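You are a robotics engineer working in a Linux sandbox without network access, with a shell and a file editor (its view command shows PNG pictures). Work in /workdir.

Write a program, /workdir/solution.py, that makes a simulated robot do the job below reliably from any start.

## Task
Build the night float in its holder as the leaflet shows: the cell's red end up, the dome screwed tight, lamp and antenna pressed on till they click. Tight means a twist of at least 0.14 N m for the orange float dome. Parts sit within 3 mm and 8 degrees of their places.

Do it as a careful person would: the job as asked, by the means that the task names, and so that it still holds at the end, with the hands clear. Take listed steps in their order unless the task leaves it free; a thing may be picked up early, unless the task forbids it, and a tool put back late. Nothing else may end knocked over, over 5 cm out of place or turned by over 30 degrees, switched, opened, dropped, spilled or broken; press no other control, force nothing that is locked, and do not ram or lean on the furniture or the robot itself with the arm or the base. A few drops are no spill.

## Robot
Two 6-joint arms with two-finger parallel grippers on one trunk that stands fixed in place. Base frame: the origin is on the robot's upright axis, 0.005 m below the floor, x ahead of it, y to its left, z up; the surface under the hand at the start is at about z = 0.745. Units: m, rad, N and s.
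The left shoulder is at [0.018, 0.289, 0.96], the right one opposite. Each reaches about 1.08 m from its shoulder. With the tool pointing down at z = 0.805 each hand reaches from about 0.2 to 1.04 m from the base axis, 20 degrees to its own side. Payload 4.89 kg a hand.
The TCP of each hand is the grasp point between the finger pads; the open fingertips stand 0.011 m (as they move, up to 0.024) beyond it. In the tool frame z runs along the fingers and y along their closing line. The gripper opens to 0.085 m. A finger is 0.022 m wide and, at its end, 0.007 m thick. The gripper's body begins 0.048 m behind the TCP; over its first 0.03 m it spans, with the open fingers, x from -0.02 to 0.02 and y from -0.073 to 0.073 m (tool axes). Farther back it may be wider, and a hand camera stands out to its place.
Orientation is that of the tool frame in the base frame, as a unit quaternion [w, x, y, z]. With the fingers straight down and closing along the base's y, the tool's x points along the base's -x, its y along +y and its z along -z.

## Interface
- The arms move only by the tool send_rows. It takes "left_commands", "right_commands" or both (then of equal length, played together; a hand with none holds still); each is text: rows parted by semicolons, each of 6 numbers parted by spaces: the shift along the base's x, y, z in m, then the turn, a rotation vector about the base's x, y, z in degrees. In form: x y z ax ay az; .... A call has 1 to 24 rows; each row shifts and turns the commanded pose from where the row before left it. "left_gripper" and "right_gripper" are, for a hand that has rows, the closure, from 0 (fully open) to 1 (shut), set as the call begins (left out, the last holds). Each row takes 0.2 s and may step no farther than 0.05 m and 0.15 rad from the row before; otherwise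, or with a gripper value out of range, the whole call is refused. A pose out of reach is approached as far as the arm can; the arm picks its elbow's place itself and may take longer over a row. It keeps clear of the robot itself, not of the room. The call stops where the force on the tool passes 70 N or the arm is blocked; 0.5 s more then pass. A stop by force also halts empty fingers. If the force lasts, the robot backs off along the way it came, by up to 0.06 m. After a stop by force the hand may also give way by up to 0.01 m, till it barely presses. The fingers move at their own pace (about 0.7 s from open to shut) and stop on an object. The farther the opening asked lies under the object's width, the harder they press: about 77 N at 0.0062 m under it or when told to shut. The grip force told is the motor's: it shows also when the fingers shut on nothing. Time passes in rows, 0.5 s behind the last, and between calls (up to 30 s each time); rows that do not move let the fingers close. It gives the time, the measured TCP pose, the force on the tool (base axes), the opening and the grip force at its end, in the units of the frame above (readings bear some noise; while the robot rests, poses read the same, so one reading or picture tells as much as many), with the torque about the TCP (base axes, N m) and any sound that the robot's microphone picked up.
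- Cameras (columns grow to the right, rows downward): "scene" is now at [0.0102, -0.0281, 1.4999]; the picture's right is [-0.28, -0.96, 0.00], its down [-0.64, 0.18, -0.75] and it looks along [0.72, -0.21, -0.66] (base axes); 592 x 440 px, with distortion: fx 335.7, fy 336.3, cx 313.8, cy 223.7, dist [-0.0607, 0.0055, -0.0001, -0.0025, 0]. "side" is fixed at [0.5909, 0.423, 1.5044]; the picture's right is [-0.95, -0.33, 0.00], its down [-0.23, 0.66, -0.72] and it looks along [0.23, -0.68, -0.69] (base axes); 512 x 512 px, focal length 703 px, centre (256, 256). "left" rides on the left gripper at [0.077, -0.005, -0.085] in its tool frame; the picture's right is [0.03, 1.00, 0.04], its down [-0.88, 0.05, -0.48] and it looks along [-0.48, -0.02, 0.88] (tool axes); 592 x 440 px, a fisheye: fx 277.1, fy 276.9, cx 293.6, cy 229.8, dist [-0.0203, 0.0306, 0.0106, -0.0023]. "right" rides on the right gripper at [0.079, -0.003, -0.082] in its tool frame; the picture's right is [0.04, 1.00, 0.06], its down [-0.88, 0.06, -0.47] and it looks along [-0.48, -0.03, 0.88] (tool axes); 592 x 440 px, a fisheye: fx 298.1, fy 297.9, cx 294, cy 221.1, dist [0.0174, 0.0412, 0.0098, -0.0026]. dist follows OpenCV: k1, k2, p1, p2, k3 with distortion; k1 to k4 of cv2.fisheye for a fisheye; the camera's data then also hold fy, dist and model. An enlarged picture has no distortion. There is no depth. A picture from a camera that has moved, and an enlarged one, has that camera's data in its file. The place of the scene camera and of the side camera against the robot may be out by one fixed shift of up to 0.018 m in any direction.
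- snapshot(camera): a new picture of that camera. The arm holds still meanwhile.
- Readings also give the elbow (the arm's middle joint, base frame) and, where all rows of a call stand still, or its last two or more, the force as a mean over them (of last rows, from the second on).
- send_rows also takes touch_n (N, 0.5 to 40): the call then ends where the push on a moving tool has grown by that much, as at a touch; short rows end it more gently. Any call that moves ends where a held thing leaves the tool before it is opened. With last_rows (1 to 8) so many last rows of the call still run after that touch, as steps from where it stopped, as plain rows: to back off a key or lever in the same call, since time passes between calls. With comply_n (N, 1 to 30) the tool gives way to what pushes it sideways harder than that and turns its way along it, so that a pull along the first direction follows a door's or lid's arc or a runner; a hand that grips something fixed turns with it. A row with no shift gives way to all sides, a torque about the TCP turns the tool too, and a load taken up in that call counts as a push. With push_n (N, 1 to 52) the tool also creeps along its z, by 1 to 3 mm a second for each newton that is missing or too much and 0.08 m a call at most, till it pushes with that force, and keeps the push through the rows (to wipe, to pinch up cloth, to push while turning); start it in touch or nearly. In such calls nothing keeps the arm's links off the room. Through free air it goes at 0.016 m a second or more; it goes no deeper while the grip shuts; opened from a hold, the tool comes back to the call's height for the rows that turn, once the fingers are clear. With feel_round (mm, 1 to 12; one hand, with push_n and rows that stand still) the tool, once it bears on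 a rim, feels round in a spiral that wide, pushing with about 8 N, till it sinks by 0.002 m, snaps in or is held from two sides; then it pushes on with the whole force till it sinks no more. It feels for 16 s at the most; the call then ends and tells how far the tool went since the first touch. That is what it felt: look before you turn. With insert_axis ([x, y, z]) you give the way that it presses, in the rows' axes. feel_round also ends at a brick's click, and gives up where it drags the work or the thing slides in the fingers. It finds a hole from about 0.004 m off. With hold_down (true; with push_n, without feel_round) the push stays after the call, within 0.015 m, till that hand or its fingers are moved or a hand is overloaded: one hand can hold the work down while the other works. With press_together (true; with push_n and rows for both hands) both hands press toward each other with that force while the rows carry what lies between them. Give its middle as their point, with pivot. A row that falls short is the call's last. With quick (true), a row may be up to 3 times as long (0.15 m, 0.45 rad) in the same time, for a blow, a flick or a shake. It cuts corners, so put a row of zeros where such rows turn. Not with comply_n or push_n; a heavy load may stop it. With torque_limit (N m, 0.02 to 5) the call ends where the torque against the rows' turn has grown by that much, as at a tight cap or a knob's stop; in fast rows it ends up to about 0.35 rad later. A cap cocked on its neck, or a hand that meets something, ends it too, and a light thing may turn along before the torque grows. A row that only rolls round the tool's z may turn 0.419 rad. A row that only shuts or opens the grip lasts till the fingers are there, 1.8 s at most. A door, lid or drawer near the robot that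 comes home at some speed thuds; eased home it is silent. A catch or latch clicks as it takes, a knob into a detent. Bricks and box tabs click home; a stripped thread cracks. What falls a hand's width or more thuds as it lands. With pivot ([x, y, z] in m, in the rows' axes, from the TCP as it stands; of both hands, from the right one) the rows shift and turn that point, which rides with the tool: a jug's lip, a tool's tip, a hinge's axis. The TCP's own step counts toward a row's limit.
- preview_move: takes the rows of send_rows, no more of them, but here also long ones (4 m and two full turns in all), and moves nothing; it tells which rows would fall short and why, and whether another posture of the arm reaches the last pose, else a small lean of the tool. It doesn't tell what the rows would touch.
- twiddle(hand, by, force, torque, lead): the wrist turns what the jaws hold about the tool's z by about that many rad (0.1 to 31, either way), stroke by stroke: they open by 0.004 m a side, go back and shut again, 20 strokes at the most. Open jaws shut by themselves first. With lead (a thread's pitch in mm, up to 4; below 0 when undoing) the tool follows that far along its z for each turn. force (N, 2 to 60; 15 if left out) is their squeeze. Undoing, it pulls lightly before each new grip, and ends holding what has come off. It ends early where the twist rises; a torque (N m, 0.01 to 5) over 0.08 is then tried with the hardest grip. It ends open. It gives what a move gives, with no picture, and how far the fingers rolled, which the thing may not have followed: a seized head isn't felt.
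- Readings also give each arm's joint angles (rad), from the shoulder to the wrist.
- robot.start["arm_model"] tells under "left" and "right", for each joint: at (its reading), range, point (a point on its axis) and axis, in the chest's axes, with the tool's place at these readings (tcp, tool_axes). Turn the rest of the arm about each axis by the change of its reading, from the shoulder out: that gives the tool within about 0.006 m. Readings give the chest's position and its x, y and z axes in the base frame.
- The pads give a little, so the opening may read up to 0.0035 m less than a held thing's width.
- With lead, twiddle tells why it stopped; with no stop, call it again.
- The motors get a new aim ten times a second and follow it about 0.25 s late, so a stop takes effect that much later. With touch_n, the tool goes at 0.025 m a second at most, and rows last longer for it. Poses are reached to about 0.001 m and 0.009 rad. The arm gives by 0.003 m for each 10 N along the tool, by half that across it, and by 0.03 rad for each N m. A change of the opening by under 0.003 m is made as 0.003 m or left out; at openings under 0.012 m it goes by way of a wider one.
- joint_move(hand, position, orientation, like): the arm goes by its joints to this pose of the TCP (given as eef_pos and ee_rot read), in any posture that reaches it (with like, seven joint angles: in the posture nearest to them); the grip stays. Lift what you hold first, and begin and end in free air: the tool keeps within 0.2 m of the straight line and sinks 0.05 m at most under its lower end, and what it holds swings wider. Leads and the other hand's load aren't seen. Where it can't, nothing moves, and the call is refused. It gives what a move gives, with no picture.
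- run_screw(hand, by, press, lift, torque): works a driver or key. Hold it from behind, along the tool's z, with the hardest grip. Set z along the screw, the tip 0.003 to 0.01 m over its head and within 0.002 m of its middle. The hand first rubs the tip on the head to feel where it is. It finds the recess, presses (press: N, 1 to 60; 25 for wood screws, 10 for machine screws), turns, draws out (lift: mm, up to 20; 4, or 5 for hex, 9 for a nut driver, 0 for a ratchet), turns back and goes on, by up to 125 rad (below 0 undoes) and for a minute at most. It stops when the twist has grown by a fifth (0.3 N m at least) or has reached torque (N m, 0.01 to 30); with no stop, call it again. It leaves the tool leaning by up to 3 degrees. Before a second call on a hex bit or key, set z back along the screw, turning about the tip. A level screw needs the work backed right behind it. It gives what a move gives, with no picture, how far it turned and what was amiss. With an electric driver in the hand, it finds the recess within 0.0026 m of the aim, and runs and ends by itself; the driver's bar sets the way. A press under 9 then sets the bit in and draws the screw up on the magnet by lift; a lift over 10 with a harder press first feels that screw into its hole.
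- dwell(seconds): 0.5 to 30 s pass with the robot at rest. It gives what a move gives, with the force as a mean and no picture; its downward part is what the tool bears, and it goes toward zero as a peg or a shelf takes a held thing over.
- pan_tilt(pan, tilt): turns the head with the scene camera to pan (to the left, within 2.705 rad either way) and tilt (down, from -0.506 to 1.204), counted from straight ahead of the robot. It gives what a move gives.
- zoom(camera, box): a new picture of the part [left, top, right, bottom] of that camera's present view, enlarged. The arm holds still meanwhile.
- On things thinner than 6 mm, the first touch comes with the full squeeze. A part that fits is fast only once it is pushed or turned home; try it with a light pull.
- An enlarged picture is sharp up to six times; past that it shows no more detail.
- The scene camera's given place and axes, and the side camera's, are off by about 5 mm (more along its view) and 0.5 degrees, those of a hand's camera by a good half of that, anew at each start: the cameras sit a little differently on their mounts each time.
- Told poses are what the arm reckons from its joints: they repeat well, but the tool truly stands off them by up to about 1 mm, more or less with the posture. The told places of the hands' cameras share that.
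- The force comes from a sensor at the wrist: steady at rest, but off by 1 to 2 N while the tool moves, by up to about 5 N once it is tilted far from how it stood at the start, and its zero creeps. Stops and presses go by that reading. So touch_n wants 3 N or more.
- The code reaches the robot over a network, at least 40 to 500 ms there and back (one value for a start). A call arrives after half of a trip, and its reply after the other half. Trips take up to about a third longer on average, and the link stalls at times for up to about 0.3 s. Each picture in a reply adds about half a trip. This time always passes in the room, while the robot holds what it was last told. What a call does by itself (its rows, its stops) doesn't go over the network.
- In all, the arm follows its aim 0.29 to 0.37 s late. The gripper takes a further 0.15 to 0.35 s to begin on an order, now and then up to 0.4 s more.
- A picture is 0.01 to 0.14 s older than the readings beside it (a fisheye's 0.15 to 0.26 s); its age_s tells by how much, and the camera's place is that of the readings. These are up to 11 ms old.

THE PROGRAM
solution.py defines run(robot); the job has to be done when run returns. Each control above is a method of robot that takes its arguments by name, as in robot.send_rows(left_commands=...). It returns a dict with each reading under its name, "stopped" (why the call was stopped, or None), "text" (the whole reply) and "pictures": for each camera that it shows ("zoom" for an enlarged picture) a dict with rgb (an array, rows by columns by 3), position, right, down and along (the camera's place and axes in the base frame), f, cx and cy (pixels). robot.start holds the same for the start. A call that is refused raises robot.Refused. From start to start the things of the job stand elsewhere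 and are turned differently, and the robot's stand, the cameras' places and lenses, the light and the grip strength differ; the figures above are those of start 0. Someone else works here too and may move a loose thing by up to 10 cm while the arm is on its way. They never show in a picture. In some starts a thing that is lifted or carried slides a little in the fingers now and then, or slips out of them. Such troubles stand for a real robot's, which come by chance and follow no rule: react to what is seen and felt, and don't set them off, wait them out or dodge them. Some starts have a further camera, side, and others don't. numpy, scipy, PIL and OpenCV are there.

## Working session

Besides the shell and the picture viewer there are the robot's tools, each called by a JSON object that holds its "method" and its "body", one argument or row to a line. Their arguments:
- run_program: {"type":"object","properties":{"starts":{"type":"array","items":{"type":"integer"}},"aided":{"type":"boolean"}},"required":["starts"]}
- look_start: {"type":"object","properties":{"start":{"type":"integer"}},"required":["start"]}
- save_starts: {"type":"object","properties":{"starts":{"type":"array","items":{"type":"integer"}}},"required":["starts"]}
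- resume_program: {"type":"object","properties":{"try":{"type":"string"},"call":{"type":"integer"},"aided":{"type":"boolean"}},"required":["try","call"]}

Start 0 reads:
clock: 0.0
left_eef_pos: [0.5469, 0.1222, 1.1472]
left_ee_rot: [0.0, 0.0, 1.0, 0.0]
left_wrist_force: [0.0, 0.0, 0.0]
left_ft_torque: [0.0, 0.0, 0.0]
left_gripper_width: 0.0852
left_finger_force: 0.1
left_joint angles: [0.312, 0.148, 0.0, 1.4, 1.548, 1.571, 0.312]
left_elbow: [0.118, 0.3941, 1.38]
right_eef_pos: [0.6109, -0.4532, 1.0819]
right_ee_rot: [0.001, 0.0, 1.0, 0.0]
right_wrist_force: [0.0, 0.0, 0.0]
right_ft_torque: [0.0, 0.0, 0.0]
right_gripper_width: 0.0852
right_finger_force: 0.0
right_joint angles: [-0.305, 0.112, 0.0, 1.609, 1.721, 1.571, -0.305]
right_elbow: [0.108, -0.428, 1.3821]
chest position: [-0.0, 0.0001, 0.96]
chest axes: [[1.0, 0.0004, 0.0], [-0.0004, 1.0, 0.0], [0.0, 0.0, 1.0]]
head pan, tilt: [-0.284, 0.723]
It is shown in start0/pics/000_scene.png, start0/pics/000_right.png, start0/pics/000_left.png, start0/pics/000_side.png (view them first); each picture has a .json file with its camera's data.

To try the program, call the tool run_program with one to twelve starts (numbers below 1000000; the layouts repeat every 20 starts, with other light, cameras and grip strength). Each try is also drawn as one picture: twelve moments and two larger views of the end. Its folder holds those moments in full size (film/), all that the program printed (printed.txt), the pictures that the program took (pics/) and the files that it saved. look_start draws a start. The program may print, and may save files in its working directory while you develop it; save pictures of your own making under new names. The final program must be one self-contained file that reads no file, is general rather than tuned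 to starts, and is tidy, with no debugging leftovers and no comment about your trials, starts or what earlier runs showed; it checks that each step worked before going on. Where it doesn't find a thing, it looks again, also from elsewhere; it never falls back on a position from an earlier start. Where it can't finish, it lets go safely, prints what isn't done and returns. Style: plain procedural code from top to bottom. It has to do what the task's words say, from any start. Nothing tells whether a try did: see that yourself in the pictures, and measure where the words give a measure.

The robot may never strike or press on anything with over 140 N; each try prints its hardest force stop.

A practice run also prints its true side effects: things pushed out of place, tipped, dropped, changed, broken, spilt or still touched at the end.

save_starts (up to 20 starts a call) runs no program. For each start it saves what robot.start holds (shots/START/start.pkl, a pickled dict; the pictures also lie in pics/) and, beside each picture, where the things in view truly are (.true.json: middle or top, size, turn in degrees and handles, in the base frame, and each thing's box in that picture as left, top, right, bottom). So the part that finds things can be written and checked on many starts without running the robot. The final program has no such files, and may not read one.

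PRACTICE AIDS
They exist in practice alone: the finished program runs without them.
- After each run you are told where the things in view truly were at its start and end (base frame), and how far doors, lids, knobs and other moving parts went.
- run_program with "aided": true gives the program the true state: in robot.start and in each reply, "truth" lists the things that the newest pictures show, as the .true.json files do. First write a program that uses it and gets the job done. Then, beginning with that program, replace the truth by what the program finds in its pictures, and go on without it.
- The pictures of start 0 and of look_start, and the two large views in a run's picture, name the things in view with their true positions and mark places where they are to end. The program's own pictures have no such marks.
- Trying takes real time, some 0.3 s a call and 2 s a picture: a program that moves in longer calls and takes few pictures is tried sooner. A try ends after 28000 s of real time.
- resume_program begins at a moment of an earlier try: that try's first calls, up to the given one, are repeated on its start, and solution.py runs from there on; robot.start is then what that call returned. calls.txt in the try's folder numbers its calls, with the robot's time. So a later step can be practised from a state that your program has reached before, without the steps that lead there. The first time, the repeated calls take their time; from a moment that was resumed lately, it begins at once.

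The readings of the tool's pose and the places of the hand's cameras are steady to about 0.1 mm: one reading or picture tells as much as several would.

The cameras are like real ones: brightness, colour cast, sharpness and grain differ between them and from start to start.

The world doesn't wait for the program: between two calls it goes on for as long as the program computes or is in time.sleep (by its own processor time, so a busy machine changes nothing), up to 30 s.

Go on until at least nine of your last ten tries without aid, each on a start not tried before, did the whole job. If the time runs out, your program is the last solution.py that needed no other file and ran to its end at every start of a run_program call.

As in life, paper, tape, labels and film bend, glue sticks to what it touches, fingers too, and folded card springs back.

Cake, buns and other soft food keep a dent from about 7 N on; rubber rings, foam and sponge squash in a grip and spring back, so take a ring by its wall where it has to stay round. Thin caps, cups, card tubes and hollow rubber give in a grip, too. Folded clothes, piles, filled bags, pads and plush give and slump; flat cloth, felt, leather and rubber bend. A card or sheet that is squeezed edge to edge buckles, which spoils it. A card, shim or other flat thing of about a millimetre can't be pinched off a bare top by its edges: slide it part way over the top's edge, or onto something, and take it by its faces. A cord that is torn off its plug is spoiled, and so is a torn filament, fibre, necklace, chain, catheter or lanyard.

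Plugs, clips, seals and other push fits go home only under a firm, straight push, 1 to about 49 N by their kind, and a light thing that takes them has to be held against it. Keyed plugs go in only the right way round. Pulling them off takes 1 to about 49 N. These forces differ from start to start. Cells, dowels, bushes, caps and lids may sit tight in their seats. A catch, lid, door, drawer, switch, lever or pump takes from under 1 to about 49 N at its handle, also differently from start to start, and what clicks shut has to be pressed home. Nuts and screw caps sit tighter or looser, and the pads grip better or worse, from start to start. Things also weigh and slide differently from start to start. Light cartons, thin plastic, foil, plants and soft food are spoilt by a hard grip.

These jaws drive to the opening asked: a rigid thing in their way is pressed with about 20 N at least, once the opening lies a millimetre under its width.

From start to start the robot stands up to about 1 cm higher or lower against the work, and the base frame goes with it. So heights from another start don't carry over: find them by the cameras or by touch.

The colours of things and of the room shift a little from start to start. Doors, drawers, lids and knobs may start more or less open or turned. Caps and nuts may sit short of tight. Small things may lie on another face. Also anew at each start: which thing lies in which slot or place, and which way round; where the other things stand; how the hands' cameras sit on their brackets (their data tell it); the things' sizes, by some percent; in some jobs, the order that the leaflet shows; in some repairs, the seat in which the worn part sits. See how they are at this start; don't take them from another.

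```bash
cd /workdir; ls -laR . | head -50; cat start0/pics/*.json
```

```text
.:
total 16
drwxr-xr-x  4 agent agent 4096 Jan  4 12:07 .
drwxr-xr-x 22 root  root  4096 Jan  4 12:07 ..
drwxr-xr-x  2 agent agent 4096 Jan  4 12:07 pics
drwxr-xr-x  3 agent agent 4096 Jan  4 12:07 start0

./pics:
total 8
drwxr-xr-x 2 agent agent 4096 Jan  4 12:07 .
drwxr-xr-x 4 agent agent 4096 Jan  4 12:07 ..

./start0:
total 12
drwxr-xr-x 3 agent agent 4096 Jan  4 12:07 .
drwxr-xr-x 4 agent agent 4096 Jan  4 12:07 ..
drwxr-xr-x 2 agent agent 4096 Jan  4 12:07 pics

./start0/pics:
total 1392
drwxr-xr-x 2 agent agent   4096 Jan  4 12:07 .
drwxr-xr-x 3 agent agent   4096 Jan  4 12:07 ..
-rw-r--r-- 1 agent agent    276 Jan  1  1970 000_left.json
-rw-r--r-- 1 agent agent 335156 Jan  1  1970 000_left.png
-rw-r--r-- 1 agent agent    276 Jan  1  1970 000_right.json
-rw-r--r-- 1 agent agent 326173 Jan  1  1970 000_right.png
-rw-r--r-- 1 agent agent    278 Jan  1  1970 000_scene.json
-rw-r--r-- 1 agent agent 316550 Jan  1  1970 000_scene.png
-rw-r--r-- 1 agent agent    196 Jan  1  1970 000_side.json
-rw-r--r-- 1 agent agent 416625 Jan  1  1970 000_side.png
{"position": [0.4703, 0.117, 1.2326], "right": [-0.0333, 0.9987, -0.0382], "down": [0.8753, 0.0476, 0.4812], "along": [0.4824, -0.0174, -0.8758], "f": 277.1, "cx": 293.6, "cy": 229.8, "fy": 276.9, "dist": [-0.0203, 0.0306, 0.0106, -0.0023], "model": "fisheye", "age_s": 0.205}{"position": [0.5332, -0.4553, 1.1642], "right": [-0.0411, 0.9973, -0.0604], "down": [0.8778, 0.065, 0.4747], "along": [0.4774, -0.0334, -0.8781], "f": 298.1, "cx": 294.0, "cy": 221.1, "fy": 297.9, "dist": [0.0174, 0.0412, 0.0098, -0.0026], "model": "fisheye", "age_s": 0.194}{"position": [0.0102, -0.0281, 1.4999], "right": [-0.2795, -0.9601, 0.0], "down": [-0.6353, 0.185, -0.7498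], "along": [0.7199, -0.2096, -0.6617], "f": 335.7, "cx": 313.8, "cy": 223.7, "fy": 336.3, "dist": [-0.0607, 0.0055, -0.0001, -0.0025, 0], "model": "radial", "age_s": 0.12}{"position": [0.5909, 0.423, 1.5044], "right": [-0.9457, -0.3251, 0.0], "down": [-0.2255, 0.6557, -0.7205], "along": [0.2343, -0.6814, -0.6934], "f": 703.4, "cx": 256.0, "cy": 256.0, "age_s": 0.1}
```

View /workdir/start0/pics/000_scene.png

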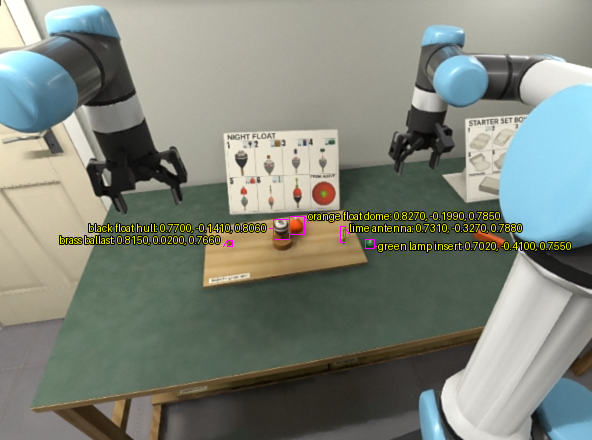

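View /workdir/start0/pics/000_right.png

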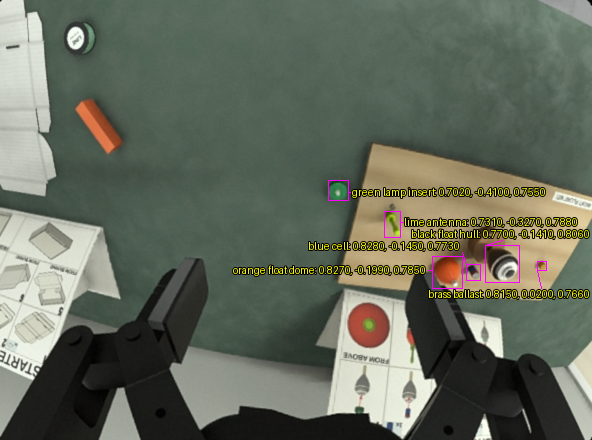

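View /workdir/start0/pics/000_left.png

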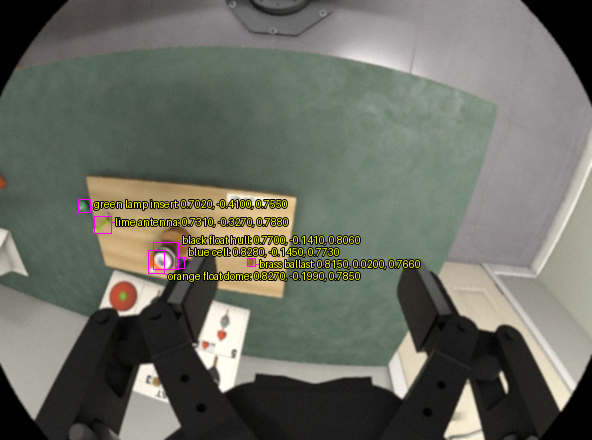

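View /workdir/start0/pics/000_side.png

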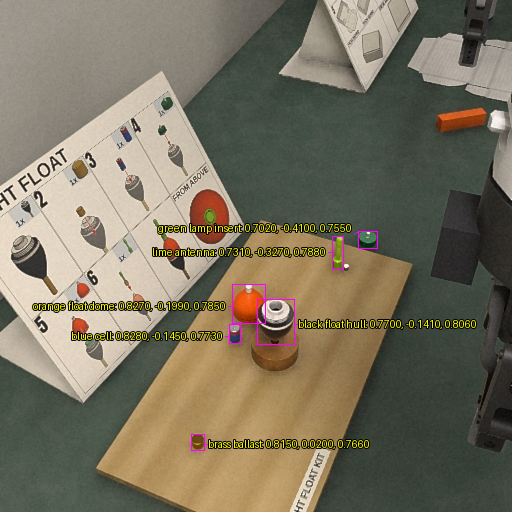

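{"method": "save_starts", "body": {
  "starts": [0,1,2,3,4,5,6,7,8,9,10,11,12,13,14,15,16,17,18,19]
}}

```text
shots/0: start.pkl, pics/000_scene.true.json, pics/000_right.true.json, pics/000_left.true.json, pics/000_side.true.json
shots/1: start.pkl, pics/000_scene.true.json, pics/000_right.true.json, pics/000_left.true.json, pics/000_side.true.json
shots/2: start.pkl, pics/000_scene.true.json, pics/000_right.true.json, pics/000_left.true.json, pics/000_side.true.json
shots/3: start.pkl, pics/000_scene.true.json, pics/000_right.true.json, pics/000_left.true.json, pics/000_side.true.json
shots/4: start.pkl, pics/000_scene.true.json, pics/000_right.true.json, pics/000_left.true.json, pics/000_side.true.json
shots/5: start.pkl, pics/000_scene.true.json, pics/000_right.true.json, pics/000_left.true.json, pics/000_side.true.json
shots/6: start.pkl, pics/000_scene.true.json, pics/000_right.true.json, pics/000_left.true.json, pics/000_side.true.json
shots/7: start.pkl, pics/000_scene.true.json, pics/000_right.true.json, pics/000_left.true.json, pics/000_side.true.json
shots/8: start.pkl, pics/000_scene.true.json, pics/000_right.true.json, pics/000_left.true.json, pics/000_side.true.json
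shots/9: start.pkl, pics/000_scene.true.json, pics/000_right.true.json, pics/000_left.true.json, pics/000_side.true.json
shots/10: start.pkl, pics/000_scene.true.json, pics/000_right.true.json, pics/000_left.true.json, pics/000_side.true.json
shots/11: start.pkl, pics/000_scene.true.json, pics/000_right.true.json, pics/000_left.true.json, pics/000_side.true.json
shots/12: start.pkl, pics/000_scene.true.json, pics/000_right.true.json, pics/000_left.true.json, pics/000_side.true.json
shots/13: start.pkl, pics/000_scene.true.json, pics/000_right.true.json, pics/000_left.true.json, pics/000_side.true.json
shots/14: start.pkl, pics/000_scene.true.json, pics/000_right.true.json, pics/000_left.true.json, pics/000_side.true.json
shots/15: start.pkl, pics/000_scene.true.json, pics/000_right.true.json, pics/000_left.true.json, pics/000_side.true.json
shots/16: start.pkl, pics/000_scene.true.json, pics/000_right.true.json, pics/000_left.true.json, pics/000_side.true.json
shots/17: start.pkl, pics/000_scene.true.json, pics/000_right.true.json, pics/000_left.true.json, pics/000_side.true.json
shots/18: start.pkl, pics/000_scene.true.json, pics/000_right.true.json, pics/000_left.true.json, pics/000_side.true.json
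shots/19: start.pkl, pics/000_scene.true.json, pics/000_right.true.json, pics/000_left.true.json, pics/000_side.true.json
```

```bash
cd /workdir; ls -R shots | head -40; cat shots/0/pics/*scene*.true.json; nproc; free -g; python3 -V; python3 -c "import cv2, scipy, numpy; print(cv2.__version__, scipy.__version__, numpy.__version__)"; pip list 2>/dev/null
```

```text
shots:
0
1
10
11
12
13
14
15
16
17
18
19
2
3
4
5
6
7
8
9

shots/0:
pics
start.pkl

shots/0/pics:
000_left.json
000_left.png
000_left.true.json
000_right.json
000_right.png
000_right.true.json
000_scene.json
000_scene.png
000_scene.true.json
000_side.json
000_side.png
000_side.true.json

{"time_s": 0.0, "things": [{"name": "brass ballast", "centre": [0.815, 0.02, 0.766], "size": [0.015, 0.015, 0.013], "yaw": -100.0, "tilt": 0, "foot_top_z": [0.76, 0.772], "box": [227, 240, 232, 246]}, {"name": "blue cell", "centre": [0.828, -0.145, 0.773], "size": [0.015, 0.015, 0.026], "yaw": 79.0, "tilt": 0, "foot_top_z": [0.76, 0.786]}, {"name": "green lamp insert", "centre": [0.702, -0.41, 0.755], "size": [0.028, 0.028, 0.02], "yaw": -46.0, "tilt": 0, "foot_top_z": [0.745, 0.765], "box": [365, 239, 374, 248]}, {"name": "orange float dome", "centre": [0.827, -0.199, 0.785], "size": [0.046, 0.046, 0.051], "yaw": 51.0, "tilt": 0, "foot_top_z": [0.76, 0.811], "box": [289, 216, 304, 234]}, {"name": "lime antenna", "centre": [0.731, -0.327, 0.788], "size": [0.014, 0.014, 0.057], "yaw": -153.0, "tilt": 0, "foot_top_z": [0.76, 0.817], "box": [340, 226, 345, 242]}, {"name": "black float hull", "centre": [0.77, -0.141, 0.806], "size": [0.046, 0.046, 0.093], "yaw": -95.0, "tilt": 0, "foot_top_z": [0.76, 0.853], "box": [273, 219, 289, 239]}]}2
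               total        used        free      shared  buff/cache   available
Mem:               3           0           3           0           0           3
Swap:              0           0           0
Python 3.13.15
4.12.0 1.16.1 2.3.5
```

```bash
cd /workdir; cat > /tmp/a.py <<'E'
import json,pickle,glob,numpy as np
for s in range(20):
    T={}
    for f in glob.glob(f'shots/{s}/pics/*.true.json'):
        for t in json.load(open(f))['things']:
            T.setdefault(t['name'],t)
    st=pickle.load(open(f'shots/{s}/start.pkl','rb'))
    print(s, list(st['pictures']), st['left_eef_pos'], st['right_eef_pos'], st.get('head pan, tilt'))
    for n,t in T.items(): print('   ',n,t['centre'],t['size'],t['yaw'],t['tilt'],t['foot_top_z'], {k:v for k,v in t.items() if k not in('name','centre','size','yaw','tilt','foot_top_z','box')})
st=pickle.load(open(f'shots/0/start.pkl','rb'))
for k,v in st.items():
    if k!='pictures': print(k,':',v)
print({k:(v if k!='rgb' else v.shape) for k,v in st['pictures']['left'].items()})
E
python3 /tmp/a.py
```

```text
0 ['scene', 'right', 'left', 'side'] [0.5469, 0.1222, 1.1472] [0.6109, -0.4532, 1.0819] [-0.284, 0.723]
    brass ballast [0.815, 0.02, 0.766] [0.015, 0.015, 0.013] -100.0 0 [0.76, 0.772] {}
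    blue cell [0.828, -0.145, 0.773] [0.015, 0.015, 0.026] 79.0 0 [0.76, 0.786] {}
    green lamp insert [0.702, -0.41, 0.755] [0.028, 0.028, 0.02] -46.0 0 [0.745, 0.765] {}
    orange float dome [0.827, -0.199, 0.785] [0.046, 0.046, 0.051] 51.0 0 [0.76, 0.811] {}
    lime antenna [0.731, -0.327, 0.788] [0.014, 0.014, 0.057] -153.0 0 [0.76, 0.817] {}
    black float hull [0.77, -0.141, 0.806] [0.046, 0.046, 0.093] -95.0 0 [0.76, 0.853] {}
1 ['scene', 'right', 'left', 'side'] [0.471, 0.0523, 1.1383] [0.4839, -0.3962, 1.1338] [-0.255, 0.759]
    brass ballast [0.811, -0.103, 0.756] [0.013, 0.013, 0.011] -54.0 0 [0.75, 0.762] {}
    blue cell [0.868, -0.073, 0.744] [0.013, 0.013, 0.024] 35.0 90 [0.734, 0.753] {}
    green lamp insert [0.77, -0.353, 0.759] [0.025, 0.025, 0.018] 27.0 0 [0.75, 0.768] {}
    orange float dome [0.721, -0.405, 0.76] [0.041, 0.041, 0.046] 159.0 0 [0.737, 0.783] {}
    lime antenna [0.666, -0.34, 0.776] [0.012, 0.012, 0.052] 30.0 0 [0.75, 0.802] {}
2 ['scene', 'right', 'left', 'side'] [0.5618, 0.2214, 1.1291] [0.5221, -0.2051, 1.0888] [-0.082, 0.747]
    brass ballast [0.806, 0.179, 0.753] [0.014, 0.014, 0.012] 150.0 0 [0.746, 0.759] {}
    blue cell [0.78, 0.207, 0.759] [0.014, 0.014, 0.026] -95.0 0 [0.746, 0.772] {}
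    green lamp insert [0.752, -0.192, 0.756] [0.028, 0.028, 0.02] -136.0 0 [0.746, 0.766] {}
    orange float dome [0.866, -0.107, 0.772] [0.045, 0.045, 0.05] 22.0 0 [0.746, 0.797] {}
    lime antenna [0.717, -0.197, 0.775] [0.014, 0.014, 0.057] 91.0 0 [0.746, 0.803] {}
    black float hull [0.749, 0.014, 0.792] [0.045, 0.045, 0.092] -85.0 0 [0.746, 0.838] {}
3 ['scene', 'right', 'left', 'side'] [0.5355, 0.1668, 1.1317] [0.6168, -0.4749, 1.103] [-0.08, 0.773]
    brass ballast [0.757, 0.006, 0.763] [0.014, 0.014, 0.012] -144.0 0 [0.757, 0.769] {}
    blue cell [0.788, 0.048, 0.769] [0.014, 0.014, 0.025] -64.0 0 [0.757, 0.782] {}
    green lamp insert [0.737, -0.186, 0.766] [0.026, 0.026, 0.019] 166.0 0 [0.757, 0.776] {}
    orange float dome [0.683, -0.28, 0.781] [0.043, 0.043, 0.048] 42.0 0 [0.757, 0.805] {}
    lime antenna [0.751, -0.23, 0.784] [0.013, 0.013, 0.054] 77.0 0 [0.757, 0.811] {}
    black float hull [0.72, -0.067, 0.801] [0.043, 0.043, 0.087] -73.0 0 [0.757, 0.844] {}
4 ['scene', 'right', 'left', 'side'] [0.5906, 0.241, 1.1357] [0.6508, -0.2237, 1.0887] [-0.056, 0.841]
    brass ballast [0.682, 0.226, 0.767] [0.013, 0.013, 0.011] 111.0 0 [0.761, 0.772] {}
    blue cell [0.645, 0.084, 0.773] [0.013, 0.013, 0.024] 5.0 0 [0.761, 0.785] {}
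    green lamp insert [0.605, -0.139, 0.77] [0.026, 0.026, 0.018] 91.0 0 [0.761, 0.779] {}
    orange float dome [0.675, -0.148, 0.784] [0.042, 0.042, 0.047] 179.0 0 [0.761, 0.808] {}
    lime antenna [0.559, -0.107, 0.787] [0.013, 0.013, 0.052] 174.0 0 [0.761, 0.813] {}
    black float hull [0.635, 0.034, 0.803] [0.042, 0.042, 0.085] -106.0 0 [0.761, 0.846] {}
    night float leaflet [0.886, -0.079, 0.878] [0.413, 0.189, 0.261] -101.0 0 [0.748, 1.008] {}
    night float kit board [0.635, 0.034, 0.765] [0.438, 0.228, 0.035] -106.0 0 [0.748, 0.783] {}
5 ['scene', 'right', 'left', 'side'] [0.5795, 0.1994, 1.0598] [0.6134, -0.3164, 1.0988] [-0.089, 0.813]
    brass ballast [0.641, 0.101, 0.759] [0.014, 0.014, 0.012] -164.0 0 [0.753, 0.765] {}
    blue cell [0.597, 0.018, 0.766] [0.014, 0.014, 0.025] 31.0 0 [0.753, 0.778] {}
    green lamp insert [0.691, -0.064, 0.763] [0.027, 0.027, 0.019] 127.0 0 [0.753, 0.772] {}
    orange float dome [0.725, -0.126, 0.777] [0.043, 0.043, 0.048] 135.0 0 [0.753, 0.801] {}
    lime antenna [0.638, -0.188, 0.78] [0.013, 0.013, 0.054] -112.0 0 [0.753, 0.807] {}
    black float hull [0.67, -0.004, 0.797] [0.043, 0.043, 0.087] -86.0 0 [0.753, 0.841] {}
    night float kit board [0.67, -0.004, 0.758] [0.452, 0.236, 0.036] -86.0 0 [0.739, 0.776] {}
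6 ['scene', 'right', 'left', 'side'] [0.5162, 0.219, 1.1339] [0.6822, -0.3831, 1.0696] [-0.126, 0.764]
    brass ballast [0.765, 0.103, 0.764] [0.015, 0.015, 0.013] 117.0 0 [0.758, 0.77] {}
    blue cell [0.848, -0.025, 0.771] [0.015, 0.015, 0.027] 166.0 0 [0.758, 0.784] {}
    green lamp insert [0.807, -0.226, 0.768] [0.029, 0.029, 0.02] -13.0 0 [0.758, 0.778] {}
    orange float dome [0.717, -0.098, 0.783] [0.046, 0.046, 0.052] -128.0 0 [0.758, 0.809] {}
    lime antenna [0.716, -0.203, 0.787] [0.014, 0.014, 0.058] 96.0 0 [0.758, 0.816] {}
    orange carton [0.673, -0.661, 0.753] [0.092, 0.026, 0.02] -21.0 0 [0.743, 0.763] {}
    black float hull [0.73, 0.002, 0.805] [0.046, 0.046, 0.094] -86.0 0 [0.758, 0.852] {}
    line spool [0.576, -0.681, 0.752] [0.05, 0.05, 0.018] -88.0 180 [0.743, 0.761] {}
7 ['scene', 'right', 'left', 'side'] [0.614, 0.1389, 1.0433] [0.5868, -0.3641, 1.0686] [-0.305, 0.604]
    brass ballast [0.793, 0.12, 0.752] [0.014, 0.014, 0.012] 11.0 0 [0.746, 0.758] {}
    blue cell [0.752, 0.043, 0.759] [0.014, 0.014, 0.026] -122.0 0 [0.746, 0.771] {}
    green lamp insert [0.799, -0.308, 0.755] [0.028, 0.028, 0.02] -176.0 0 [0.746, 0.765] {}
    orange float dome [0.721, -0.188, 0.771] [0.045, 0.045, 0.05] 12.0 0 [0.746, 0.796] {}
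    lime antenna [0.719, -0.294, 0.774] [0.014, 0.014, 0.057] -84.0 0 [0.746, 0.802] {}
    black float hull [0.75, -0.092, 0.791] [0.045, 0.045, 0.092] -91.0 0 [0.746, 0.837] {}
    night float kit board [0.75, -0.092, 0.75] [0.474, 0.247, 0.038] -91.0 0 [0.731, 0.769] {}
8 ['scene', 'right', 'left', 'side'] [0.5471, 0.1228, 1.0879] [0.4985, -0.3266, 1.1304] [-0.239, 0.75]
    brass ballast [0.827, -0.068, 0.751] [0.013, 0.013, 0.011] 135.0 0 [0.745, 0.756] {}
    blue cell [0.775, -0.037, 0.757] [0.013, 0.013, 0.024] 108.0 0 [0.745, 0.769] {}
    green lamp insert [0.803, -0.219, 0.754] [0.026, 0.026, 0.018] 82.0 0 [0.745, 0.763] {}
    orange float dome [0.794, -0.328, 0.76] [0.042, 0.042, 0.046] -176.0 20 [0.731, 0.79] {}
    lime antenna [0.713, -0.241, 0.771] [0.012, 0.012, 0.052] -37.0 0 [0.745, 0.797] {}
    black float hull [0.732, -0.084, 0.787] [0.042, 0.042, 0.084] -91.0 0 [0.745, 0.829] {}
    night float kit board [0.732, -0.084, 0.749] [0.435, 0.227, 0.035] -91.0 0 [0.732, 0.767] {}
9 ['scene', 'right', 'left', 'side'] [0.5582, 0.2901, 1.0613] [0.6145, -0.2772, 1.095] [-0.007, 0.785]
    brass ballast [0.693, 0.141, 0.753] [0.014, 0.014, 0.012] 21.0 0 [0.747, 0.759] {}
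    blue cell [0.744, 0.115, 0.76] [0.014, 0.014, 0.025] 160.0 0 [0.747, 0.772] {}
    green lamp insert [0.766, -0.007, 0.757] [0.027, 0.027, 0.019] -153.0 0 [0.747, 0.766] {}
    orange float dome [0.806, -0.157, 0.772] [0.044, 0.044, 0.049] -158.0 0 [0.747, 0.796] {}
    lime antenna [0.633, -0.152, 0.775] [0.013, 0.013, 0.055] -105.0 0 [0.747, 0.802] {}
    black float hull [0.7, 0.03, 0.791] [0.044, 0.044, 0.089] -92.0 0 [0.747, 0.836] {}
    night float kit board [0.7, 0.03, 0.752] [0.458, 0.239, 0.037] -92.0 0 [0.733, 0.77] {}
10 ['scene', 'right', 'left', 'side'] [0.5097, 0.2333, 1.0891] [0.641, -0.2666, 1.094] [-0.061, 0.808]
    brass ballast [0.722, 0.047, 0.756] [0.014, 0.014, 0.012] -31.0 0 [0.75, 0.762] {}
    blue cell [0.746, 0.168, 0.763] [0.014, 0.014, 0.026] -56.0 0 [0.75, 0.776] {}
    green lamp insert [0.744, -0.168, 0.76] [0.028, 0.028, 0.019] -98.0 0 [0.75, 0.769] {}
    orange float dome [0.698, -0.137, 0.775] [0.045, 0.045, 0.05] 122.0 0 [0.75, 0.8] {}
    lime antenna [0.634, -0.165, 0.778] [0.014, 0.014, 0.056] -107.0 0 [0.75, 0.806] {}
    black float hull [0.673, 0.007, 0.795] [0.045, 0.045, 0.091] -95.0 0 [0.75, 0.841] {}
    night float kit board [0.673, 0.007, 0.755] [0.471, 0.246, 0.038] -95.0 0 [0.736, 0.773] {}
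11 ['scene', 'right', 'left', 'side'] [0.4994, 0.2546, 1.0536] [0.5336, -0.172, 1.059] [0.003, 0.831]
    brass ballast [0.631, 0.23, 0.76] [0.014, 0.014, 0.012] 114.0 0 [0.754, 0.766] {}
    blue cell [0.673, 0.137, 0.767] [0.014, 0.014, 0.026] -90.0 0 [0.754, 0.78] {}
    green lamp insert [0.636, -0.162, 0.763] [0.028, 0.028, 0.02] -88.0 0 [0.754, 0.773] {}
    orange float dome [0.593, -0.032, 0.779] [0.045, 0.045, 0.05] 171.0 0 [0.754, 0.804] {}
    lime antenna [0.627, -0.141, 0.782] [0.014, 0.014, 0.057] -129.0 0 [0.754, 0.81] {}
    black float hull [0.657, 0.049, 0.799] [0.045, 0.045, 0.092] -91.0 0 [0.754, 0.845] {}
    night float kit board [0.657, 0.049, 0.758] [0.474, 0.247, 0.038] -91.0 0 [0.739, 0.777] {}
12 ['scene', 'right', 'left', 'side'] [0.5477, 0.1203, 1.1434] [0.521, -0.3369, 1.0975] [-0.108, 0.717]
    brass ballast [0.873, 0.097, 0.768] [0.014, 0.014, 0.012] -86.0 0 [0.762, 0.774] {}
    blue cell [0.909, -0.065, 0.761] [0.014, 0.014, 0.024] -175.0 0 [0.749, 0.773] {}
    green lamp insert [0.764, -0.3, 0.758] [0.026, 0.026, 0.018] 29.0 0 [0.749, 0.767] {}
    orange float dome [0.781, -0.113, 0.786] [0.043, 0.043, 0.047] -139.0 0 [0.762, 0.81] {}
    lime antenna [0.75, -0.189, 0.789] [0.013, 0.013, 0.053] 19.0 0 [0.762, 0.816] {}
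    black float hull [0.775, -0.031, 0.806] [0.043, 0.043, 0.086] -91.0 0 [0.762, 0.849] {}
13 ['scene', 'right', 'left', 'side'] [0.534, 0.1697, 1.1535] [0.6528, -0.4363, 1.1195] [0.021, 0.78]
    brass ballast [0.793, 0.051, 0.766] [0.014, 0.014, 0.012] 148.0 0 [0.76, 0.772] {}
    blue cell [0.73, 0.166, 0.759] [0.014, 0.014, 0.025] 67.0 0 [0.746, 0.771] {}
    green lamp insert [0.725, -0.273, 0.77] [0.027, 0.027, 0.019] 62.0 0 [0.76, 0.779] {}
    orange float dome [0.766, -0.225, 0.784] [0.043, 0.043, 0.048] -60.0 0 [0.76, 0.808] {}
    lime antenna [0.677, -0.231, 0.787] [0.013, 0.013, 0.054] -179.0 0 [0.76, 0.814] {}
14 ['scene', 'right', 'left', 'side'] [0.5428, 0.1401, 1.0661] [0.5351, -0.2686, 1.1273] [-0.166, 0.531]
    brass ballast [0.839, 0.083, 0.752] [0.014, 0.014, 0.012] 61.0 0 [0.746, 0.758] {}
    blue cell [0.709, -0.121, 0.759] [0.014, 0.014, 0.026] -102.0 0 [0.746, 0.771] {}
    green lamp insert [0.866, -0.123, 0.755] [0.027, 0.027, 0.019] -154.0 0 [0.746, 0.765] {}
    orange float dome [0.861, -0.181, 0.771] [0.045, 0.045, 0.05] 6.0 0 [0.746, 0.795] {}
    lime antenna [0.736, -0.239, 0.774] [0.013, 0.013, 0.056] 18.0 0 [0.746, 0.802] {}
    black float hull [0.759, -0.066, 0.791] [0.045, 0.045, 0.09] -86.0 0 [0.746, 0.836] {}
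    night float kit board [0.759, -0.066, 0.75] [0.466, 0.243, 0.037] -86.0 0 [0.732, 0.769] {}
15 ['scene', 'right', 'left', 'side'] [0.5463, 0.1268, 1.0905] [0.4574, -0.3238, 1.1423] [-0.187, 0.565]
    brass ballast [0.741, -0.103, 0.755] [0.013, 0.013, 0.012] 132.0 0 [0.75, 0.761] {}
    blue cell [0.883, -0.066, 0.762] [0.013, 0.013, 0.024] 105.0 0 [0.75, 0.774] {}
    green lamp insert [0.739, -0.229, 0.759] [0.026, 0.026, 0.018] -78.0 0 [0.75, 0.768] {}
    orange float dome [0.807, -0.384, 0.773] [0.042, 0.042, 0.047] -89.0 0 [0.75, 0.797] {}
    lime antenna [0.719, -0.315, 0.776] [0.013, 0.013, 0.053] 156.0 0 [0.75, 0.802] {}
16 ['scene', 'right', 'left', 'side'] [0.5389, 0.1531, 1.1011] [0.5111, -0.2296, 1.119] [0.005, 0.742]
    brass ballast [0.877, 0.124, 0.758] [0.014, 0.014, 0.012] -83.0 0 [0.751, 0.764] {}
    blue cell [0.833, -0.056, 0.764] [0.014, 0.014, 0.026] -107.0 0 [0.751, 0.777] {}
    green lamp insert [0.828, -0.23, 0.761] [0.028, 0.028, 0.02] 17.0 0 [0.751, 0.771] {}
    orange float dome [0.83, -0.17, 0.777] [0.045, 0.045, 0.05] -137.0 0 [0.751, 0.802] {}
    lime antenna [0.743, -0.19, 0.78] [0.014, 0.014, 0.057] -103.0 0 [0.751, 0.808] {}
    black float hull [0.789, -0.017, 0.797] [0.045, 0.045, 0.092] -93.0 0 [0.751, 0.843] {}
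17 ['scene', 'right', 'left', 'side'] [0.5005, 0.252, 1.128] [0.6313, -0.3029, 1.0591] [0.061, 0.775]
    brass ballast [0.921, 0.147, 0.737] [0.013, 0.013, 0.011] -6.0 180 [0.732, 0.743] {}
    blue cell [0.856, 0.051, 0.757] [0.013, 0.013, 0.024] 128.0 0 [0.745, 0.769] {}
    green lamp insert [0.793, -0.031, 0.754] [0.026, 0.026, 0.018] 9.0 0 [0.745, 0.763] {}
    orange float dome [0.79, -0.134, 0.768] [0.042, 0.042, 0.047] 114.0 0 [0.745, 0.791] {}
    lime antenna [0.728, -0.105, 0.771] [0.013, 0.013, 0.052] -178.0 0 [0.745, 0.797] {}
18 ['scene', 'right', 'left', 'side'] [0.5406, 0.1467, 1.1564] [0.5282, -0.3098, 1.1181] [-0.195, 0.798]
    brass ballast [0.669, -0.03, 0.768] [0.014, 0.014, 0.012] 70.0 0 [0.762, 0.774] {}
    blue cell [0.674, 0.061, 0.775] [0.014, 0.014, 0.026] 123.0 0 [0.762, 0.788] {}
    green lamp insert [0.691, -0.284, 0.772] [0.028, 0.028, 0.02] -143.0 0 [0.762, 0.781] {}
    orange float dome [0.719, -0.144, 0.787] [0.045, 0.045, 0.05] -117.0 0 [0.762, 0.812] {}
    lime antenna [0.589, -0.234, 0.79] [0.014, 0.014, 0.057] 178.0 0 [0.762, 0.818] {}
    black float hull [0.644, -0.072, 0.808] [0.045, 0.045, 0.092] -92.0 0 [0.762, 0.854] {}
    night float kit board [0.644, -0.072, 0.766] [0.474, 0.247, 0.038] -92.0 0 [0.747, 0.786] {}
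19 ['scene', 'right', 'left', 'side'] [0.5307, 0.1806, 1.1365] [0.5795, -0.3232, 1.1086] [-0.127, 0.792]
    brass ballast [0.873, 0.027, 0.765] [0.013, 0.013, 0.011] 161.0 0 [0.76, 0.771] {}
    blue cell [0.767, 0.202, 0.758] [0.013, 0.013, 0.024] 160.0 0 [0.747, 0.77] {}
    green lamp insert [0.836, -0.27, 0.756] [0.025, 0.025, 0.018] -174.0 0 [0.747, 0.764] {}
    orange float dome [0.881, -0.121, 0.783] [0.041, 0.041, 0.046] -66.0 0 [0.76, 0.806] {}
    lime antenna [0.754, -0.194, 0.786] [0.012, 0.012, 0.052] -43.0 0 [0.76, 0.811] {}
stopped : None
text : clock: 0.0
left_eef_pos: [0.5469, 0.1222, 1.1472]
left_ee_rot: [0.0, 0.0, 1.0, 0.0]
left_wrist_force: [0.0, 0.0, 0.0]
left_ft_torque: [0.0, 0.0, 0.0]
left_gripper_width: 0.0852
left_finger_force: 0.1
left_joint angles: [0.312, 0.148, 0.0, 1.4, 1.548, 1.571, 0.312]
left_elbow: [0.118, 0.3941, 1.38]
right_eef_pos: [0.6109, -0.4532, 1.0819]
right_ee_rot: [0.001, 0.0, 1.0, 0.0]
right_wrist_force: [0.0, 0.0, 0.0]
right_ft_torque: [0.0, 0.0, 0.0]
right_gripper_width: 0.0852
right_finger_force: 0.0
right_joint angles: [-0.305, 0.112, 0.0, 1.609, 1.721, 1.571, -0.305]
right_elbow: [0.108, -0.428, 1.3821]
chest position: [-0.0, 0.0001, 0.96]
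chest axes: [[1.0, 0.0004, 0.0], [-0.0004, 1.0, 0.0], [0.0, 0.0, 1.0]]
head pan, tilt: [-0.284, 0.723]
clock : 0.0
left_eef_pos : [0.5469, 0.1222, 1.1472]
left_ee_rot : [0.0, 0.0, 1.0, 0.0]
left_wrist_force : [0.0, 0.0, 0.0]
left_ft_torque : [0.0, 0.0, 0.0]
left_gripper_width : 0.0852
left_finger_force : 0.1
left_joint angles : [0.312, 0.148, 0.0, 1.4, 1.548, 1.571, 0.312]
left_elbow : [0.118, 0.3941, 1.38]
right_eef_pos : [0.6109, -0.4532, 1.0819]
right_ee_rot : [0.001, 0.0, 1.0, 0.0]
right_wrist_force : [0.0, 0.0, 0.0]
right_ft_torque : [0.0, 0.0, 0.0]
right_gripper_width : 0.0852
right_finger_force : 0.0
right_joint angles : [-0.305, 0.112, 0.0, 1.609, 1.721, 1.571, -0.305]
right_elbow : [0.108, -0.428, 1.3821]
chest position : [-0.0, 0.0001, 0.96]
chest axes : [[1.0, 0.0004, 0.0], [-0.0004, 1.0, 0.0], [0.0, 0.0, 1.0]]
head pan, tilt : [-0.284, 0.723]
arm_model : {'left': {'at': [0.31172, 0.14853, 0.0, 1.3994, 1.54828, 1.5701, 0.31189], 'range': [[-2.96706, 2.96706], [-1.65806, 1.95477], [0.0, 0.0], [0.03491, 2.86234], [-1.15192, 4.76475], [-2.96706, 2.96706], [-3.05433, 3.05433]], 'point': [[0.06, 0.42, 0.0], [0.0177, 0.2886, 0.0], [0.0177, 0.2886, 0.0], [0.1177, 0.394, 0.4203], [0.4907, 0.2738, 0.4292], [0.4518, 0.1529, 0.4292], [0.547, 0.1222, 0.3293]], 'axis': [[0.0, 0.0, -1.0], [0.3068, 0.9518, 0.0], [0.0, 0.0, 0.0], [0.3068, 0.9518, 0.0], [-0.3068, -0.9518, 0.0], [0.9518, -0.3068, 0.0003], [-0.0001, 0.0007, 1.0]], 'slides': [False, False, False, False, False, False, False], 'tcp': [0.547, 0.1221, 0.1872], 'tool_axes': [[-1.0, -0.0001, -0.0001], [-0.0001, 1.0, -0.0007], [0.0001, -0.0007, -1.0]]}, 'right': {'at': [-0.30631, 0.11188, 0.0, 1.60832, 1.72124, 1.57062, -0.30596], 'range': [[-2.96706, 2.96706], [-1.65806, 1.95477], [0.0, 0.0], [0.03491, 2.86234], [-1.15192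, 4.76475], [-2.96706, 2.96706], [-3.05433, 3.05433]], 'point': [[0.06, -0.42, 0.0], [0.1016, -0.2884, 0.0], [0.1016, -0.2884, 0.0], [0.1074, -0.4276, 0.4223], [0.477, -0.5445, 0.364], [0.5152, -0.4234, 0.364], [0.6107, -0.4536, 0.2641]], 'axis': [[0.0, 0.0, 1.0], [0.3015, 0.9535, 0.0], [0.0, 0.0, 0.0], [0.3015, 0.9535, 0.0], [-0.3015, -0.9535, 0.0], [-0.9535, 0.3015, -0.0009], [0.001, -0.0001, -1.0]], 'slides': [False, False, False, False, False, False, False], 'tcp': [0.6108, -0.4536, 0.122], 'tool_axes': [[-1.0, 0.0002, -0.001], [0.0002, 1.0, -0.0001], [0.001, -0.0001, -1.0]]}}
{'position': array([0.4703, 0.117 , 1.2326]), 'right': array([-0.0333,  0.9987, -0.0382]), 'down': array([0.8753, 0.0476, 0.4812]), 'along': array([ 0.4824, -0.0174, -0.8758]), 'f': 277.1, 'cx': 293.6, 'cy': 229.8, 'fy': 276.9, 'dist': array([-0.0203,  0.0306,  0.0106, -0.0023]), 'model': 'fisheye', 'age_s': 0.205, 'rgb': (440, 592, 3)}
```

```bash
cd /workdir; mkdir -p dev view; cat > dev/mont.py <<'E'
import pickle,numpy as np,cv2,sys
for cam in ['scene','side']:
  for part in range(2):
    ims=[]
    for s in range(part*10,part*10+10):
        st=pickle.load(open(f'shots/{s}/start.pkl','rb'))
        im=st['pictures'][cam]['rgb'][:,:,::-1].copy()
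        im=cv2.resize(im,(480,int(480*im.shape[0]/im.shape[1])))
        cv2.putText(im,str(s),(5,20),0,0.7,(0,255,255),2)
        ims.append(im)
    while len(ims)<12: ims.append(np.zeros_like(ims[0]))
    cv2.imwrite(f'view/m_{cam}{part}.png',np.vstack([np.hstack(ims[i*4:i*4+4]) for i in range(3)]))
E
python3 dev/mont.py
```

```text
(no output)
```

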